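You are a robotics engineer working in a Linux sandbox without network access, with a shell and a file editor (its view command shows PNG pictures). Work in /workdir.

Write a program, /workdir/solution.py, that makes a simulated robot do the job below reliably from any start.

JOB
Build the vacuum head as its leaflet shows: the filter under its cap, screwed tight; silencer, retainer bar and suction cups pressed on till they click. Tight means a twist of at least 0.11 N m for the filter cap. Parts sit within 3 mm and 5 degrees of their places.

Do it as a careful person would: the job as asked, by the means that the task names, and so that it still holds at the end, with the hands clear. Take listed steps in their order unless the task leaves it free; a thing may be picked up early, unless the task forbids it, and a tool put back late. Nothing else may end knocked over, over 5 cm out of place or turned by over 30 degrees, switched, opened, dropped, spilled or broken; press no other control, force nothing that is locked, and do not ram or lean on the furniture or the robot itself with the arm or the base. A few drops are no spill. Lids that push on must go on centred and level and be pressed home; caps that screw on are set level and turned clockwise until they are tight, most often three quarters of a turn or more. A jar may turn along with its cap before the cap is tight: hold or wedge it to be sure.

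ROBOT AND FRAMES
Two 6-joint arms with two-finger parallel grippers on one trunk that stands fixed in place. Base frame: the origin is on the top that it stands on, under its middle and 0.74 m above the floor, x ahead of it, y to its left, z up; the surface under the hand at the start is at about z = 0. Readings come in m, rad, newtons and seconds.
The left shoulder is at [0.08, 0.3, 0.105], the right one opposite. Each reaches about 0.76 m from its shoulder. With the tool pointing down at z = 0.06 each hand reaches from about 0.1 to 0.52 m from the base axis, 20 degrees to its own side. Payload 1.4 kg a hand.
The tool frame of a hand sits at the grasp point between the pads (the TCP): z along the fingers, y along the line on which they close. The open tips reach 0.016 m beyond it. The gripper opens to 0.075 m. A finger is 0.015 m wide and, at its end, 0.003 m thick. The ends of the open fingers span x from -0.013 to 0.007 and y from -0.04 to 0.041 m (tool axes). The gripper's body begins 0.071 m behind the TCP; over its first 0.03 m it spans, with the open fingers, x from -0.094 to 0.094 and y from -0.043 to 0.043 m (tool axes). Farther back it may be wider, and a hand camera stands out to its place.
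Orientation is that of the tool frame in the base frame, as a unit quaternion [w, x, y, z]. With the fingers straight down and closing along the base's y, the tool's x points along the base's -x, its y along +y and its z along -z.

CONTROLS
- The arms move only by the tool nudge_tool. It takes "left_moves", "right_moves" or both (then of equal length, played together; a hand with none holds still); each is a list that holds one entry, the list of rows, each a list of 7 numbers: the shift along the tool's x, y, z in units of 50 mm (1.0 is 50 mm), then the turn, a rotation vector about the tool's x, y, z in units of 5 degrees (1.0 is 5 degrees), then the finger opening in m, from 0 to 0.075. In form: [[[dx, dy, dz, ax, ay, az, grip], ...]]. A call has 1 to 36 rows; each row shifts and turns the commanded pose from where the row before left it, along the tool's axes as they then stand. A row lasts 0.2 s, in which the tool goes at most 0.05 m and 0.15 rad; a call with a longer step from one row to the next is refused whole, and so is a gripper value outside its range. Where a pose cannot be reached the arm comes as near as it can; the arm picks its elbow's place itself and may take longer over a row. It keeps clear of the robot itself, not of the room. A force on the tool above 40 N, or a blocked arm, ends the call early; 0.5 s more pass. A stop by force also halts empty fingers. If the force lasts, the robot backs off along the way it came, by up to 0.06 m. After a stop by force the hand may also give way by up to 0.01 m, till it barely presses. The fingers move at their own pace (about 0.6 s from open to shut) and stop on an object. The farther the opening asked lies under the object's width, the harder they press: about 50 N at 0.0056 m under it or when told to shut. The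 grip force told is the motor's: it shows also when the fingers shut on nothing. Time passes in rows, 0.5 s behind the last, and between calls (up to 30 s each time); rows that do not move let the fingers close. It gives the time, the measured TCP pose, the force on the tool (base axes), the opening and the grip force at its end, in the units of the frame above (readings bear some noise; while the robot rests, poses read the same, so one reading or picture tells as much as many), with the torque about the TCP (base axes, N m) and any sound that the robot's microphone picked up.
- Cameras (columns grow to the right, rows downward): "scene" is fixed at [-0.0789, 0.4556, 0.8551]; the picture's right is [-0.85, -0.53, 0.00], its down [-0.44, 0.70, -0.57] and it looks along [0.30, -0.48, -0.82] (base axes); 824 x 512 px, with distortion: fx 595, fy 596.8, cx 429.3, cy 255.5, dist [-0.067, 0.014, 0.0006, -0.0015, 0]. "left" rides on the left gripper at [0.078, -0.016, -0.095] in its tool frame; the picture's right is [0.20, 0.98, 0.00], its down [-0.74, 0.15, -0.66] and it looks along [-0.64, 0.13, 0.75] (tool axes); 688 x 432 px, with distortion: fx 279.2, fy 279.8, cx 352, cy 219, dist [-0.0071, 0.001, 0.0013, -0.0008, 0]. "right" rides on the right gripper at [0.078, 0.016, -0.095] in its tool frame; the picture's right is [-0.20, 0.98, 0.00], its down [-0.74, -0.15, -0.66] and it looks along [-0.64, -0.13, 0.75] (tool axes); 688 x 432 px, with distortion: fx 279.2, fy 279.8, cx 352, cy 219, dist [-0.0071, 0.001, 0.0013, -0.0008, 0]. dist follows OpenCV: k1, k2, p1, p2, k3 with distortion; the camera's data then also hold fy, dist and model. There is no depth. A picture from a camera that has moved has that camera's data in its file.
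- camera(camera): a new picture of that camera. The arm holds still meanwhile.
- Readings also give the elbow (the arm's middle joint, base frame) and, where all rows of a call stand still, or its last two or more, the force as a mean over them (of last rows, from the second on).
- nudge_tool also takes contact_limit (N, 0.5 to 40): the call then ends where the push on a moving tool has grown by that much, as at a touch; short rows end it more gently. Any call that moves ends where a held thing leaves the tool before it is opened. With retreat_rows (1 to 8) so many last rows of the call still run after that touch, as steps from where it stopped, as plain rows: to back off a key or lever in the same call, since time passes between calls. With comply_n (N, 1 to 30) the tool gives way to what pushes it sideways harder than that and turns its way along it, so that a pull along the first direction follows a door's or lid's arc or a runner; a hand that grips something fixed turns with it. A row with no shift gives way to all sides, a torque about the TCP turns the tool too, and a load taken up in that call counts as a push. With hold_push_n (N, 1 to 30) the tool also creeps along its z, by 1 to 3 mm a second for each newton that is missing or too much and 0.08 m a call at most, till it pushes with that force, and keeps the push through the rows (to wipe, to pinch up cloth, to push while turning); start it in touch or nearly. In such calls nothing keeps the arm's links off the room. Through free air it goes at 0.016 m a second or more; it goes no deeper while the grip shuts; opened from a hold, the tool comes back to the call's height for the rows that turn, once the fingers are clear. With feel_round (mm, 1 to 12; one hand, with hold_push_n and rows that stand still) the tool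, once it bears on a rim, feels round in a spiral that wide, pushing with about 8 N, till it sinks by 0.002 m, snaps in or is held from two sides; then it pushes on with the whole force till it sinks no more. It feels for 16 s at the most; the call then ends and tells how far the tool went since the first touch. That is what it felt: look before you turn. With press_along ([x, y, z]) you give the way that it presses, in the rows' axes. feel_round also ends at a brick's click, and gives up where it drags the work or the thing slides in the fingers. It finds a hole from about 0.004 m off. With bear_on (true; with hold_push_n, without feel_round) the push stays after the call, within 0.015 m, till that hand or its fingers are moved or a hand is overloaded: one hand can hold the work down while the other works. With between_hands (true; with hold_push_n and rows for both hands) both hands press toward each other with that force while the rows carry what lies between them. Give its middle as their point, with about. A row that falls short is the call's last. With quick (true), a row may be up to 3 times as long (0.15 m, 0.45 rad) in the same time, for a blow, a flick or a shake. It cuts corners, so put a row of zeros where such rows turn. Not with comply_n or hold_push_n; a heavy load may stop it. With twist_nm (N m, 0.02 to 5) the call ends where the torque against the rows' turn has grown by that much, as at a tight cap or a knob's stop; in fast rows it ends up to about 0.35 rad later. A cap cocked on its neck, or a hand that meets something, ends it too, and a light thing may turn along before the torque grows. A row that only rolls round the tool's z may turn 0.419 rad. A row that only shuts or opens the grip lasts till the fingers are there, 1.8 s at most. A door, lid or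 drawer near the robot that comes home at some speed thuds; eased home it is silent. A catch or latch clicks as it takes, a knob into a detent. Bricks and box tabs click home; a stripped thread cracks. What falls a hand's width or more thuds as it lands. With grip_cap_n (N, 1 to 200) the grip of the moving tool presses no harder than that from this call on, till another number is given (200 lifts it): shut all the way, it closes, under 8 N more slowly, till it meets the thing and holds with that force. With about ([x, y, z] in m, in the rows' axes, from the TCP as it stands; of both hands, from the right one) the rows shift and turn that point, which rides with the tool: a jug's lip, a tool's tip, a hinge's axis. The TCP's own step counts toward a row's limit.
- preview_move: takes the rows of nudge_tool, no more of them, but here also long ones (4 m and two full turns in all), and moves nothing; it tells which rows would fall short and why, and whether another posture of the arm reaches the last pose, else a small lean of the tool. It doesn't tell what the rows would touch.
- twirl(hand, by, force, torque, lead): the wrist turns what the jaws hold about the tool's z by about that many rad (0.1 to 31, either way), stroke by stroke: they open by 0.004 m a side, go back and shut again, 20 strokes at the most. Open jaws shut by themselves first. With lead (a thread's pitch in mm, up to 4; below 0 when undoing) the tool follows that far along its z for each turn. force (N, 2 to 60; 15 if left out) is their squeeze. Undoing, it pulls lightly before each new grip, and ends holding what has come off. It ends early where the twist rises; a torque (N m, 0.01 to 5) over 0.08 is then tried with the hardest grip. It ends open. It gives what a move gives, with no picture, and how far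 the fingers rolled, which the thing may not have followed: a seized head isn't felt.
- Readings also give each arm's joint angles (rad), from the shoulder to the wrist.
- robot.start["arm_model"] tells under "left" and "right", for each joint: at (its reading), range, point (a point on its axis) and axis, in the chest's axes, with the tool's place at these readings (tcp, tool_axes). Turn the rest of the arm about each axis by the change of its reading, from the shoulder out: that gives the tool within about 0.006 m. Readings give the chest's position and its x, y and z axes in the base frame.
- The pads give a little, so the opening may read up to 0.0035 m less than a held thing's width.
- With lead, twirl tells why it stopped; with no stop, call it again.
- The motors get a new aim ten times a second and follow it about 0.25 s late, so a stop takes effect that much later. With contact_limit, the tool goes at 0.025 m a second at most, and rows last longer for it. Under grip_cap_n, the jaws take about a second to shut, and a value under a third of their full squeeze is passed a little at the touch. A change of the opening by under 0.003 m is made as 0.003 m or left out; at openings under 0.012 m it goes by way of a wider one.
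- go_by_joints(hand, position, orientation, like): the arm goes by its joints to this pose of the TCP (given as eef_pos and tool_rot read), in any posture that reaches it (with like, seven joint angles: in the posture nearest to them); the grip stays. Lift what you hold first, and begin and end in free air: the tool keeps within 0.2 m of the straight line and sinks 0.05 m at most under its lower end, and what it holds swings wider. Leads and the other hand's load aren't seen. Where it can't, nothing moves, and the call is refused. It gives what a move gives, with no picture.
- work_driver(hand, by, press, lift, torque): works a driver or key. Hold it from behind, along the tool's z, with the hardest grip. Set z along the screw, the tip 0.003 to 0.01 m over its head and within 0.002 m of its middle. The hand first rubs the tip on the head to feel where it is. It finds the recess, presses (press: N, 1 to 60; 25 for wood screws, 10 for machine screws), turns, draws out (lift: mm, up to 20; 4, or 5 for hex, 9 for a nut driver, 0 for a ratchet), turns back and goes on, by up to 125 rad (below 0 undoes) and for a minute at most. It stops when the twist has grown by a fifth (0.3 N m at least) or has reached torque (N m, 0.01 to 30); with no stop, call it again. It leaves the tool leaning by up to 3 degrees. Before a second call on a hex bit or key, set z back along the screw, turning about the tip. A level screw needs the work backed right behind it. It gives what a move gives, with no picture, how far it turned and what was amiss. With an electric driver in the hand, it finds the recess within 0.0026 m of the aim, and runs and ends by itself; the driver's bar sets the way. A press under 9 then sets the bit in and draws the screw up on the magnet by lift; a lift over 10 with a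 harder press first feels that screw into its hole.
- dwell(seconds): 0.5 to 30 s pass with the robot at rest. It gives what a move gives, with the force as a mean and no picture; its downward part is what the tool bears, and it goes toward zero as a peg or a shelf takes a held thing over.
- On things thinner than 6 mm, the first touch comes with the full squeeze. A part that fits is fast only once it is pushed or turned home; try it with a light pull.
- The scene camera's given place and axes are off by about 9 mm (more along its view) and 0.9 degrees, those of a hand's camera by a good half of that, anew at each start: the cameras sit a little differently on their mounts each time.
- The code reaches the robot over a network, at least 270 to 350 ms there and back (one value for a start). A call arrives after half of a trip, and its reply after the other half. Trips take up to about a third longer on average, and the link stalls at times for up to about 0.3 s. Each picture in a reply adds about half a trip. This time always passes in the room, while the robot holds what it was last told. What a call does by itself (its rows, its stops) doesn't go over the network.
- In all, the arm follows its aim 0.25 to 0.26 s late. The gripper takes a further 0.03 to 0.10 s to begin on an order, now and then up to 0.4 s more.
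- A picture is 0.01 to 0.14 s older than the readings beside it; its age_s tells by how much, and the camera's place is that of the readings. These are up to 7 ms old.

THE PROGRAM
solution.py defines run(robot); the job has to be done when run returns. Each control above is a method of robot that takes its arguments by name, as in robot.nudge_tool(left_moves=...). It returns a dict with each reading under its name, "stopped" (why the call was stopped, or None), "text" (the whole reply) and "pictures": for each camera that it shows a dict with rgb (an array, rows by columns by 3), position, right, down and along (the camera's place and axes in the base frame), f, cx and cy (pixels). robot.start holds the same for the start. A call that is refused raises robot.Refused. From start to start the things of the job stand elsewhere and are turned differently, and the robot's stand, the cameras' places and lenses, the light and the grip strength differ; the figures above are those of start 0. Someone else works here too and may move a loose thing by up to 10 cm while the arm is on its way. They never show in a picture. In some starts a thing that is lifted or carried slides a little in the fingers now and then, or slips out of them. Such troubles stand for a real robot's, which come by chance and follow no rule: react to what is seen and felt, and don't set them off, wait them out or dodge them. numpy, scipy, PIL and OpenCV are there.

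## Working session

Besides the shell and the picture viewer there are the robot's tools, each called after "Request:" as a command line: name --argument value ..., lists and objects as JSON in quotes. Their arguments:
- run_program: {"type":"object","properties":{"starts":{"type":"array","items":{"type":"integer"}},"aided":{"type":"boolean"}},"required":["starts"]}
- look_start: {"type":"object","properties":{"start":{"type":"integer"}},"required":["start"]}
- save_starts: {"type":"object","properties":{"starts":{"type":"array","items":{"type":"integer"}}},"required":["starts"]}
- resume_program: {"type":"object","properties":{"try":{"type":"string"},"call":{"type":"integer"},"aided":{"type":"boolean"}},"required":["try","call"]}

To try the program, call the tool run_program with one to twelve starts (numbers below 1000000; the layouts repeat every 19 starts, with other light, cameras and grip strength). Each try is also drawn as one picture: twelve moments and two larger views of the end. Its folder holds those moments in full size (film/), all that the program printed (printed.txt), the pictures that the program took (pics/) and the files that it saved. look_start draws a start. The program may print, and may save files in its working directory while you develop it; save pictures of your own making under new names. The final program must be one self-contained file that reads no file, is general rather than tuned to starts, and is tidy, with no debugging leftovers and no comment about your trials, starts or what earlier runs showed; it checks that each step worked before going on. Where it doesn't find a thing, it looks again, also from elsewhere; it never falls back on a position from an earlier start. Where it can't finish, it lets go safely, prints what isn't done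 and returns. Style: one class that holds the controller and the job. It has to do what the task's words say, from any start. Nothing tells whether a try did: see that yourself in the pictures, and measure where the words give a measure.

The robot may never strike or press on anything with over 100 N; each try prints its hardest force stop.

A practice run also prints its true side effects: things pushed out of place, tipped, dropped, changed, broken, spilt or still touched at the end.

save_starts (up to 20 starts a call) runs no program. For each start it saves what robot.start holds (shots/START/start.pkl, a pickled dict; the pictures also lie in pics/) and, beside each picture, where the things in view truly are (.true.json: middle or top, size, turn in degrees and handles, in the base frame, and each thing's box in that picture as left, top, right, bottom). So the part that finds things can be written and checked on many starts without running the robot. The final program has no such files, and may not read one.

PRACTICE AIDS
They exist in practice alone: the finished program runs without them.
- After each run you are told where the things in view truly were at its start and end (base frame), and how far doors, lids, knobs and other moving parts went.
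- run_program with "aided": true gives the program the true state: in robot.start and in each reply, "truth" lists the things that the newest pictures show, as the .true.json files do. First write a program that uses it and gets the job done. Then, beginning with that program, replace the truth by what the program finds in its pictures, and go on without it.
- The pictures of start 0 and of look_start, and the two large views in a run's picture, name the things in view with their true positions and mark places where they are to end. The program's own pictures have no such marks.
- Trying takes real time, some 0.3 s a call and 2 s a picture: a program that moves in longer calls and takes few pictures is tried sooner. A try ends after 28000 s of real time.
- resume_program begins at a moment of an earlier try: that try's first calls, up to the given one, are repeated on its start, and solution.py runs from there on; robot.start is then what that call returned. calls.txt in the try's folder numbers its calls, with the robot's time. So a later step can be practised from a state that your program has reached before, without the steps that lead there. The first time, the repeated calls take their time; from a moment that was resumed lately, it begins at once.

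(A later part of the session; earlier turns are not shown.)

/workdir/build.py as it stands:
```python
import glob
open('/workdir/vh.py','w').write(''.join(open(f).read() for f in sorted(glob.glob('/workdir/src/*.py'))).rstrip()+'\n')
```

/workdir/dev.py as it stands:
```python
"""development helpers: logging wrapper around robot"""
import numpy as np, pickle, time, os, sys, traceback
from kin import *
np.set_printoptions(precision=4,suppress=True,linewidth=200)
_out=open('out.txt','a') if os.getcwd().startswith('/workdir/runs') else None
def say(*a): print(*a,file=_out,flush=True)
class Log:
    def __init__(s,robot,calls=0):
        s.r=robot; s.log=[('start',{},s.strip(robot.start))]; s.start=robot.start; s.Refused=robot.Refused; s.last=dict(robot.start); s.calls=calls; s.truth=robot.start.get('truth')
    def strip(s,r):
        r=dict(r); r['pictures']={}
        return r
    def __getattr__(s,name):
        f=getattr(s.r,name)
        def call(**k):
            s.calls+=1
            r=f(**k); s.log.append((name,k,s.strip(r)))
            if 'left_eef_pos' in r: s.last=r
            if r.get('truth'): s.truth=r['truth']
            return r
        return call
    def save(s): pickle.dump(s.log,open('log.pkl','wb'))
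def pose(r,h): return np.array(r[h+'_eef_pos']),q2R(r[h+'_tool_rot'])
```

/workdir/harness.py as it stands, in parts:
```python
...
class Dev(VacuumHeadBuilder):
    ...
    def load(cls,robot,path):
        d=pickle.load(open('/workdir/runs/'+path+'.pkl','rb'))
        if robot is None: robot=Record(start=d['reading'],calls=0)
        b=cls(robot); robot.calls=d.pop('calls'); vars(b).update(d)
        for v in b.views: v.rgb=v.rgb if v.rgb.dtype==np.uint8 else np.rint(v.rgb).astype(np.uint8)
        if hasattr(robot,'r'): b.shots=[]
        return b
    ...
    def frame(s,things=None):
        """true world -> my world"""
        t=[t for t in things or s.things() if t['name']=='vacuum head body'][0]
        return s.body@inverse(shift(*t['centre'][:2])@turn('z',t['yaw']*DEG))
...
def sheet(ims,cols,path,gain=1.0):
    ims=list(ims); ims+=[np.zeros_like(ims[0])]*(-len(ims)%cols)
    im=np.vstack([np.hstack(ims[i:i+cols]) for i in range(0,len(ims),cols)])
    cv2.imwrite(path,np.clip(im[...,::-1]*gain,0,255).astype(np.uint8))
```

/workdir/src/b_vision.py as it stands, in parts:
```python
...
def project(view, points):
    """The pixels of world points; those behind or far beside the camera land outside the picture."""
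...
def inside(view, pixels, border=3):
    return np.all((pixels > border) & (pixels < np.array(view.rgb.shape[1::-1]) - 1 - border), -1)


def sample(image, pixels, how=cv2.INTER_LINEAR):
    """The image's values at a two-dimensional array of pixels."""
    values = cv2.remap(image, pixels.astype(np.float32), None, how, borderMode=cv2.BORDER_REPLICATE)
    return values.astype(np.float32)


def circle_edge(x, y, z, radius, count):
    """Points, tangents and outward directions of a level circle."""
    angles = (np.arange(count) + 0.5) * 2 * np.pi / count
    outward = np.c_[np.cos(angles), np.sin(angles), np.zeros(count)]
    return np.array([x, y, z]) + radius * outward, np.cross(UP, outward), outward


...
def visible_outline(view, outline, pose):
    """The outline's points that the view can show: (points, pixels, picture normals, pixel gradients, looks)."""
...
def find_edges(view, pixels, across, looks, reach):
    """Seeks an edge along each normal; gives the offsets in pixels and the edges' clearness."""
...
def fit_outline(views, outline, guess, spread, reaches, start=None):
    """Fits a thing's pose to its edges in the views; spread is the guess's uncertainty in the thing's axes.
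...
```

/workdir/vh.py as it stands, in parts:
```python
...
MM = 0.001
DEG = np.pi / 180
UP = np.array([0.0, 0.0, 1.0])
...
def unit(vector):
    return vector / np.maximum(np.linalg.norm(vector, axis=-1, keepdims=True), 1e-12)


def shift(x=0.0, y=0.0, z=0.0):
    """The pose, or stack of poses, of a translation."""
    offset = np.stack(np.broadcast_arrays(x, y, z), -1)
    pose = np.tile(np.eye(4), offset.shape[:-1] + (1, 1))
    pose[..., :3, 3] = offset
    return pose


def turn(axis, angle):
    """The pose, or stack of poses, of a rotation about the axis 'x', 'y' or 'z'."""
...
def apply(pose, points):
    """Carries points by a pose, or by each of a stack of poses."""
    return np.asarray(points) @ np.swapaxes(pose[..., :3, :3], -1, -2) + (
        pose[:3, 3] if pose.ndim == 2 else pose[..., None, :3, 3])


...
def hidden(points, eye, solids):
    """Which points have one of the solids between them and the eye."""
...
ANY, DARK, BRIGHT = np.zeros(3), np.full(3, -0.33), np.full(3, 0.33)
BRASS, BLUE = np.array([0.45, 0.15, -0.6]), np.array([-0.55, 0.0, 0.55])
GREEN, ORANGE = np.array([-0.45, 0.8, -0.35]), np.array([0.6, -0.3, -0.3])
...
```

View /workdir/tmp/m.png

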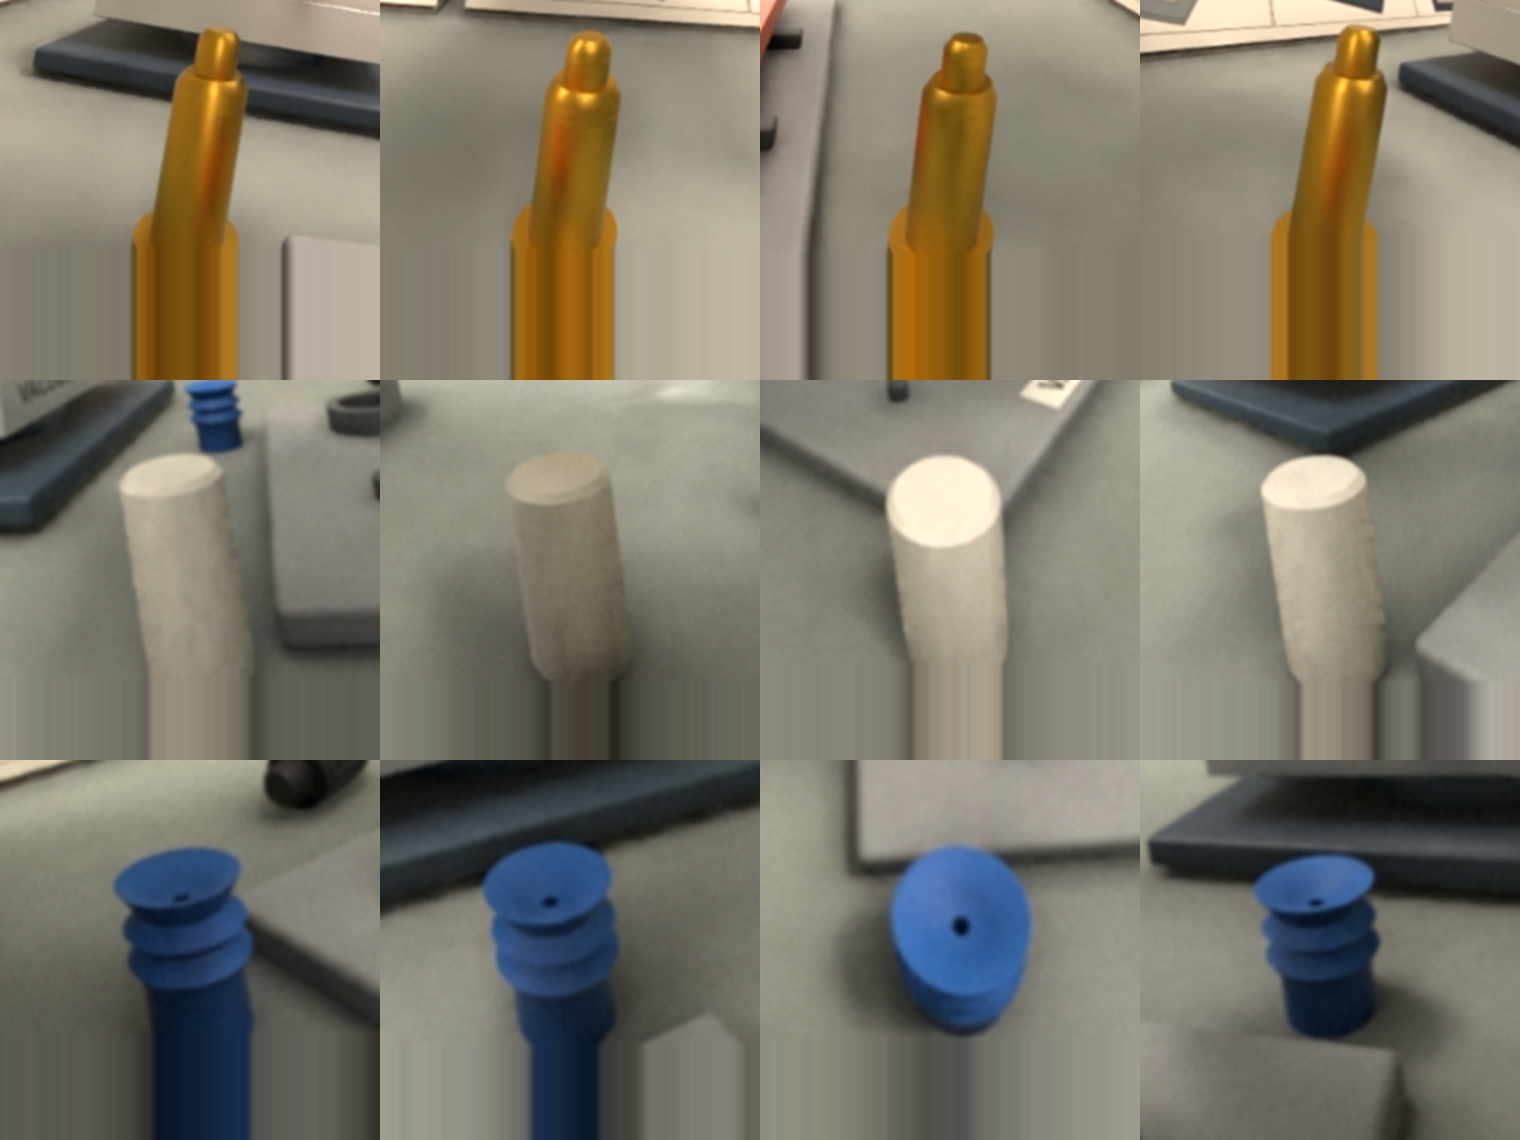

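View /workdir/tmp/m2.png

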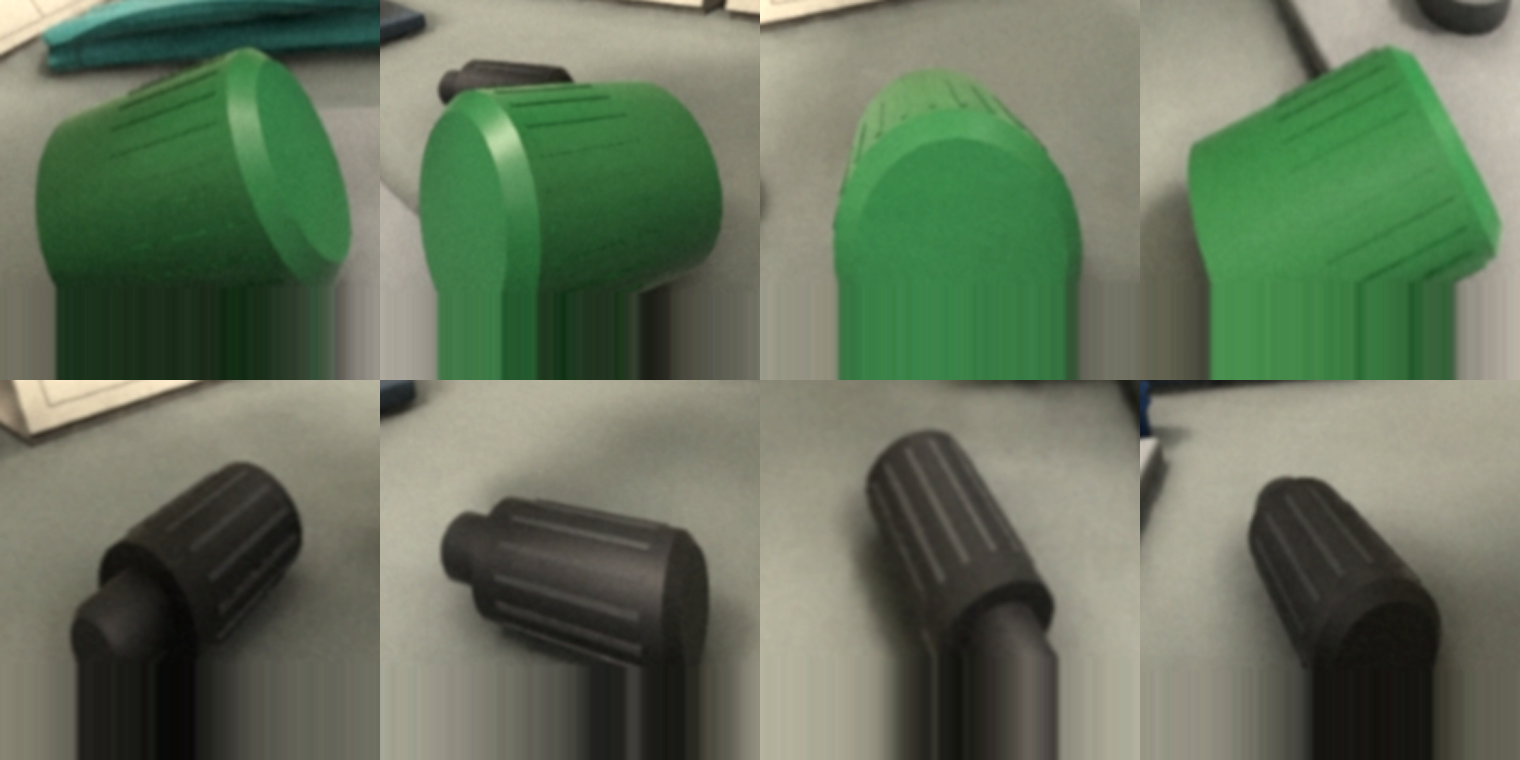

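View /workdir/tmp/m3.png

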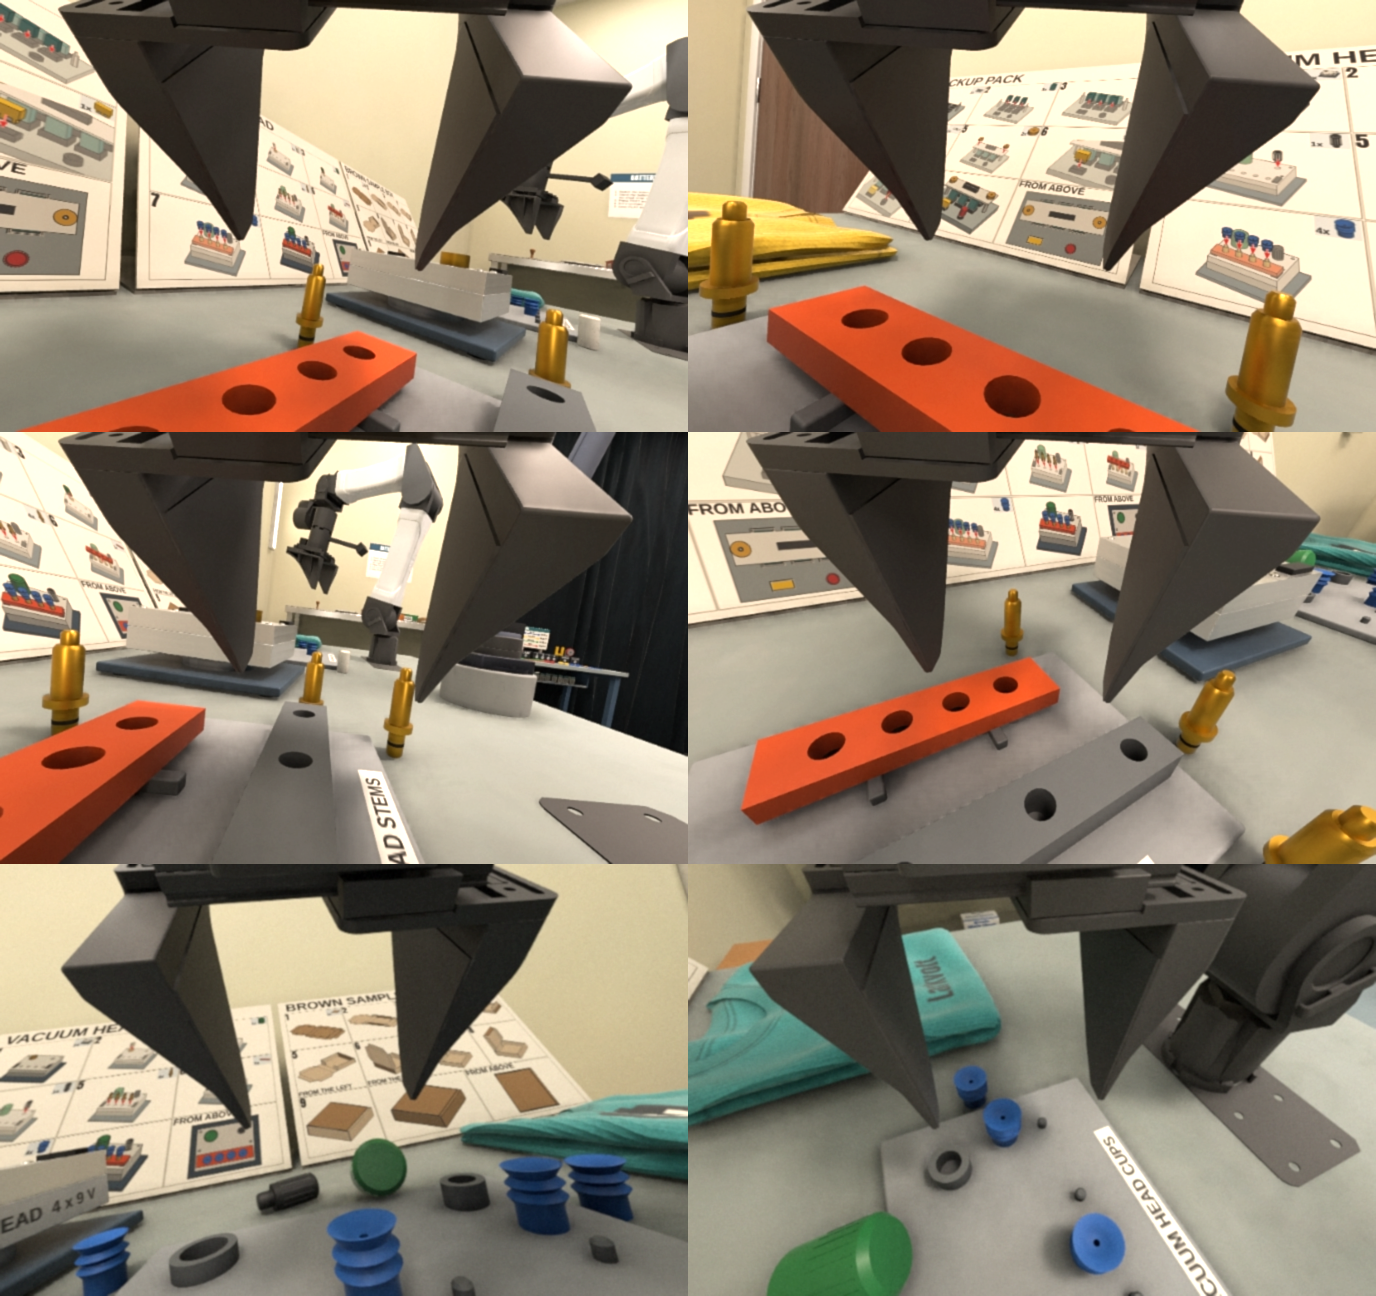

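```bash
cd /workdir; cat > src/e_parts.py <<'EOF'

# ---------------------------------------------------------------- parts

def meets_profile(profile, points, eye):
    """Which lines of sight through the points meet the round solid with this (z, radius) profile."""
    (low, radius), (rise, growth) = profile[:-1].T, np.diff(profile, axis=0).T
    slope = growth / np.maximum(rise, 1e-9)
    x, y, z = points.T[:, :, None]
    dx, dy, dz = unit(points - eye).T[:, :, None]
    dz = np.where(np.abs(dz) < 1e-6, 1e-6, dz)
    ends = np.sort([(low - z) / dz, (low + rise - z) / dz], 0)
    width, widening = radius + slope * (z - low), slope * dz
    a, b = dx * dx + dy * dy - widening ** 2, x * dx + y * dy - width * widening
    t = np.array([*ends, np.clip(-b / np.maximum(a, 1e-9), *ends)])
    return ((a * t * t + 2 * b * t + x * x + y * y - width ** 2 < 0).any(0) & (rise > 0)).any(1)


def round_outline(profile, look, holes=()):
    """The silhouette of a round part about its z, and the dark holes (z, radius, facing) in its ends."""
    rims = [circle_edge(0, 0, z, radius, 12 + int(radius / 0.0006)) for z, radius in profile]
    rim_points, rim_tangents, rim_outward = (np.vstack([rim[k] for rim in rims]) for k in range(3))
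    sides = np.array([(*point, (end[1] - start[1]) / (end[0] - start[0])) for start, end in zip(profile, profile[1:])
                      for point in np.linspace(start, end, int((end[0] - start[0]) / 0.002) + 2)[1:-1]] * 2)
    heights, radii, slopes = sides.T
    flanks = np.repeat([1, -1], len(sides) // 2)
    hole_edges = [(circle_edge(0, 0, z, radius, 10 + int(radius / MM)), z, facing) for z, radius, facing in holes]

    def outline(eye):
        cosine = (radii + slopes * (eye[2] - heights)) / max(np.hypot(eye[0], eye[1]), 1e-9)
        angles = np.arctan2(eye[1], eye[0]) + flanks * np.arccos(np.clip(cosine, -1, 1))
        outward = np.c_[np.cos(angles), np.sin(angles), np.zeros(len(angles))]
        real = np.abs(cosine) < 1
        points = np.vstack([rim_points, (radii[:, None] * outward + heights[:, None] * UP)[real]])
        normals = np.vstack([np.cross(rim_points - eye, rim_tangents), (outward - slopes[:, None] * UP)[real]])
        normals = unit(normals * np.sign(np.sum(normals * np.vstack([rim_outward, outward[real]]), 1))[:, None])
        keep = ~meets_profile(profile, points + 0.0002 * normals, eye)
        found = [(points[keep], normals[keep], np.tile(look, (keep.sum(), 1)))]
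        for (points, tangents, outward), z, facing in hole_edges:
            if facing * unit(eye - z * UP)[2] > 0.45:
                normals = np.cross(points - eye, tangents)
                found.append((points, normals * np.sign(np.sum(normals * outward, 1))[:, None],
                              np.tile(DARK, (len(points), 1))))
        return tuple(np.vstack(column) for column in zip(*found))

    return outline

EOF
python3 build.py; cat > t10.py <<'EOF'
from harness import *
b=Dev.load(None,'008_start0/close'); F=b.frame()
def profs(name,p):
    if name=='stem': return [(0,p[0]-0.8),(0.8,p[0]),(p[1],p[0]),(p[1],p[2]),(p[3],p[2]),(p[3],p[4]),(p[5]-1.5,p[4]),(p[5],p[4]-1.2),(p[5],p[6]),(p[7]-1.3,p[6]),(p[7],p[6]-1)]
    if name=='filter': return [(0,p[0]-1),(1,p[0]),(p[1]-1,p[0]),(p[1],p[0]-1)]
    if name=='cup': return [(0,p[0]),(p[1]-2.2,p[0]),(p[1],p[2]),((p[1]+p[3])/2,p[0]),(p[3],p[2]),(p[3]+2.5,p[0]),(p[4],p[5])]
    if name=='cap': return [(0,p[0]),(p[1]-p[2],p[0]),(p[1],p[0]-p[2])]
    if name=='sil': return [(0,p[0]-1),(1,p[0]),(p[1],p[0]),(p[1],p[2]),(p[3]-1.5,p[2]),(p[3],p[2]-1.5)]
def lying(c,yaw,tilt,L): 
    return F@shift(*c)@turn('z',yaw*DEG)@turn('y',tilt*DEG)@shift(z=-L/2)
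jobs=[('stem',BRASS,[4.9,13,8.3,17,6,45,3.6,53],[F@shift(0.33,0.185,0),F@shift(0.209,0.141,0),F@shift(0.264,0.373,0),F@shift(0.156,0.168,0)],[1]*7+[0.2]),
 ('filter',BRIGHT,[9,34],[F@shift(0.166,-0.107,0)],[1,.2]),('cup',BLUE,[7.5,12,10.2,17,24,10.5],[F@shift(0.293,-0.102,0),F@shift(0.246,-0.334,0),F@shift(0.221,-0.22,0.008)],[1,1,1,1,.2,1]),
 ('cap',GREEN,[16.5,41,2.5],[F@shift(0.321,-0.252,0.022)@turn('z',180*DEG)@turn('y',73*DEG)@shift(z=-0.0205)],[1,.2,1]),('sil',DARK,[6,12,9.5,45],[lying((0.354,-0.19,0.01),-161+90+0,90,0.045)],[1,1,1,.2])]
def draw(v,outline,T,L):
    c=apply(T,[0,0,L/2]); pc=project(v,c); r=int(0.036*v.focal[0]/np.linalg.norm(v.pose[:3,3]-c))
    im=cv2.resize(cv2.getRectSubPix(v.rgb,(2*r,2*r),(float(pc[0]),float(pc[1]))),(300,300),interpolation=cv2.INTER_CUBIC)
    for q in visible_outline(v,outline,T)[1]: cv2.circle(im,tuple(np.rint(((q-pc)*150/r+149.5)).astype(int)),1,(255,0,255),-1)
    return im[::-1,::-1]
ims=[]
for name,look,p,Ts,sp in jobs:
    p=np.array(p,float); mk=lambda p: round_outline(np.array(profs(name,p))*MM,look); L=profs(name,p)[-1][0]*MM
    pairs=[]
    for T in Ts:
        c=apply(T,[0,0,L/2]); vs=[v for v in b.views if inside(v,project(v,c),12) and not hidden(c[None],v.pose[:3,3],v.blockers)[0] and np.linalg.norm(v.pose[:3,3]-c)<0.3]
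        starts=[T] if name not in('cap','sil') else [shift(*c)@turn('z',a*DEG)@shift(*-c)@T for a in range(0,360,20)]
        starts=[shift(x,y)@s for s in starts for x,y in ((0,0),(0.004,0),(-0.004,0),(0,0.004),(0,-0.004))]
        fit=max((fit_outline(vs[:8],mk(p),s,[.005]*3+[.1,.1,.001],(8,6,4,3,2,2)) for s in starts),key=lambda f:f.quality)
        fit=fit_outline(vs,mk(p),fit.pose,[.005]*3+[.1,.1,.001],(4,3,2,2))
        print(name,len(vs),fit.quality,(apply(fit.pose,[0,0,L/2])-c)*1000,fit.pose[:3,3]*1000,fit.pose[:3,2])
        vs.sort(key=lambda v:np.linalg.norm(v.pose[:3,3]-c))
        pairs+=[[v,fit.pose] for v in vs[:10]]
    p0=p.copy()
    for it in range(5):
        H=np.diag(np.r_[np.array(sp)**-2.,25]); g=-H[:,:-1]@(p-p0)
        for pr in pairs:
            v=pr[0]; pr[1]=T=fit_outline([v],mk(p),pr[1],[.0005]*3+[.01,.01,.001],(3,2)).pose
            pts,px,ac,sl,lk=visible_outline(v,mk(p),T)
            if len(pts)<10: continue
            off,cl=find_edges(v,px,ac,lk,3); w=cl/(1+(off/0.7)**2)**2*4
            P=np.array(profs(name,p))*MM; zr=np.c_[pts[:,2],np.hypot(pts[:,0],pts[:,1])]
            seg=P[1:]-P[:-1]; t=np.clip(((zr[:,None]-P[:-1])*seg).sum(2)/(seg**2).sum(1),0,1); k=np.linalg.norm(P[:-1]+t[...,None]*seg-zr[:,None],axis=2).argmin(1); t=t[np.arange(len(k)),k][:,None]
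            J=[]
            for e in np.eye(len(p)):
                dP=np.array(profs(name,p+e))*MM-P; d=dP[k]*(1-t)+dP[k+1]*t
                J.append((sl*np.c_[unit(pts[:,:2])*d[:,1:],d[:,0]]).sum(1))
            J=np.c_[np.array(J).T,np.ones(len(pts))]; N=sl*0.0005; K=np.linalg.inv(N.T@(w[:,None]*N)+np.eye(3)); B=J.T@(w[:,None]*N)
            H=H+J.T@(w[:,None]*J)-B@K@B.T; g=g+J.T@(w*off)-B@K@(N.T@(w*off))
        d=np.linalg.solve(H,g); p=p+d[:-1]
    print(name,p.round(2),'halo',d[-1],np.sqrt(np.diag(np.linalg.inv(H))).round(2))
    ims+=[draw(v,mk(p),T,L) for v,T in pairs[:10:2]]
sheet(ims,5,'tmp/m.png',1.3)
EOF
time python3 t10.py
```

```text
stem 14 0.5658021133525456 [-0.4896  0.1171  0.3148] [316.8851 188.1109   0.3182] [-0.0034 -0.0156  0.9999]
stem 12 0.645937813440321 [-0.9876  0.7483  0.3482] [196.2567 141.8855   0.3485] [ 0.0001 -0.0045  1.    ]
stem 10 0.5375494071146245 [-0.4187  0.3777  1.6481] [247.0016 374.7723   1.6496] [-0.0043 -0.0098  0.9999]
stem 3 0.7198067632850241 [-1.3674  1.1381  0.3723] [142.2864 168.3721   0.3746] [ 0.0012 -0.0131  0.9999]
stem [ 4.94 15.49  8.48 17.42  5.98 45.37  3.49 52.71] halo -0.06231221632359184 [0.03 0.07 0.03 0.09 0.02 0.07 0.02 0.06 0.04]
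filter 12 0.42857142857142855 [-0.4575  0.5792  0.406 ] [ 159.0719 -107.2465    0.406 ] [-0.0003 -0.0007  1.    ]
filter [ 8.95 33.71] halo 0.019304616974380958 [0.05 0.1  0.12]
cup 22 0.500400320256205 [-1.4754  0.3     0.2984] [284.7566 -99.927    0.2998] [0.0131 0.0071 0.9999]
cup 7 0.3898305084745763 [-2.4157  0.1601 -1.2954] [ 241.6706 -333.0979   -1.2918] [0.0201 0.0142 0.9997]
cup 13 0.4251497005988024 [-1.6738  1.4369 -0.3005] [ 215.3297 -218.0646    7.7007] [-0.0077 -0.0119  0.9999]
cup [ 8.13 11.81 10.28 16.94 23.94 10.67] halo 0.02411355406404592 [0.03 0.06 0.03 0.05 0.05 0.03 0.06]
cap 19 0.5063009636767977 [-0.8935  0.3276  0.7969] [ 336.2796 -250.817    17.0302] [-0.9563  0.0796  0.2813]
cap [16.56 41.04  2.79] halo 0.06548407386892469 [0.06 0.1  0.08 0.12]
sil 16 0.5074758135444152 [-1.3587  0.6158  0.3975] [ 340.0584 -165.122     9.897 ] [ 0.3479 -0.9373  0.0222]
sil [ 5.56 11.05  9.47 44.76] halo 0.08306885411753487 [0.06 0.08 0.05 0.09 0.11]
real	0m16.940s
user	0m16.901s
sys	0m0.171s
```

View /workdir/tmp/m.png

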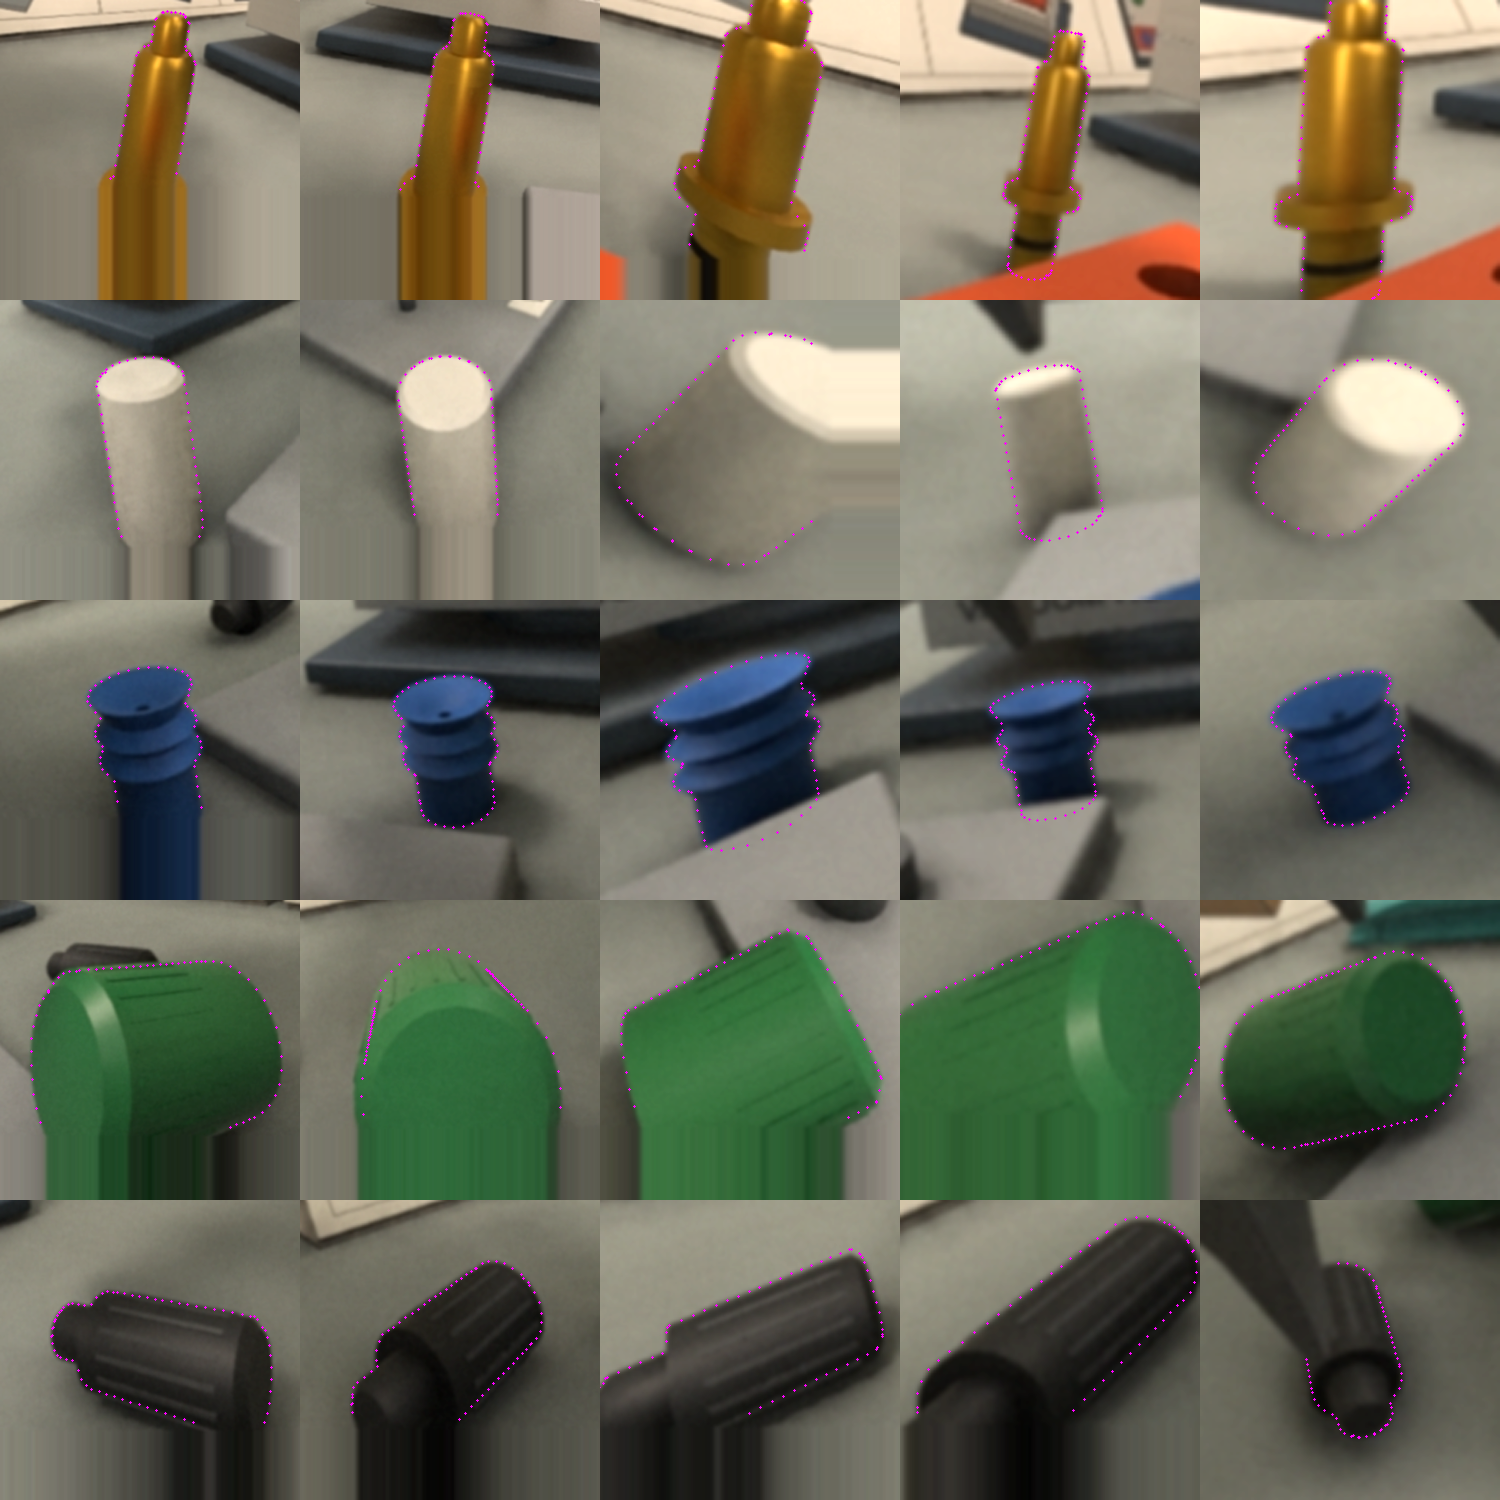

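```bash
cd /workdir
cat > t11.py <<'EOF'
from harness import *
b=Dev.load(None,'008_start0/close'); F=b.frame()
ims=[]
for c,z in (((0.24,0.26),0.008),((0.24,0.26),0.0255),((0.24,-0.22),0.008),((0.24,-0.22),0.014)):
    T=F@shift(*c)@turn('z',-90*DEG); xs=np.arange(-0.11,0.11,1/3500); ys=np.arange(0.08,-0.08,-1/3500)
    P=apply(T,np.stack([*np.meshgrid(xs,ys),np.full((len(ys),len(xs)),z)],-1).reshape(-1,3)); st=[]
    for v in b.views[:38]:
        px=project(v,P); eye=v.pose[:3,3]; ok=inside(v,px)&(unit(eye-P)[:,2]>0.6)
        if ok.mean()<0.1: continue
        ok&=~hidden(P,eye,v.blockers); im=sample(v.rgb,px.reshape(len(ys),-1,2)); im[~ok.reshape(len(ys),-1)]=np.nan; st.append(im)
    im=np.nan_to_num(np.nanmedian(st,0)).astype(np.uint8).copy()
    for x in range(-100,101,20): cv2.putText(im,str(x),(int((x+110)*3.5)-8,12),0,0.35,(255,0,0)); cv2.line(im,(int((x+110)*3.5),14),(int((x+110)*3.5),24),(255,0,0))
    for y in range(-70,71,10): cv2.putText(im,str(y),(0,int((80-y)*3.5)+3),0,0.35,(255,0,0)); cv2.line(im,(22,int((80-y)*3.5)),(32,int((80-y)*3.5)),(255,0,0))
    ims.append(im)
sheet(ims,2,'tmp/m.png',1.4)
EOF
python3 t11.py 2>/dev/null
```

```text
(no output)
```

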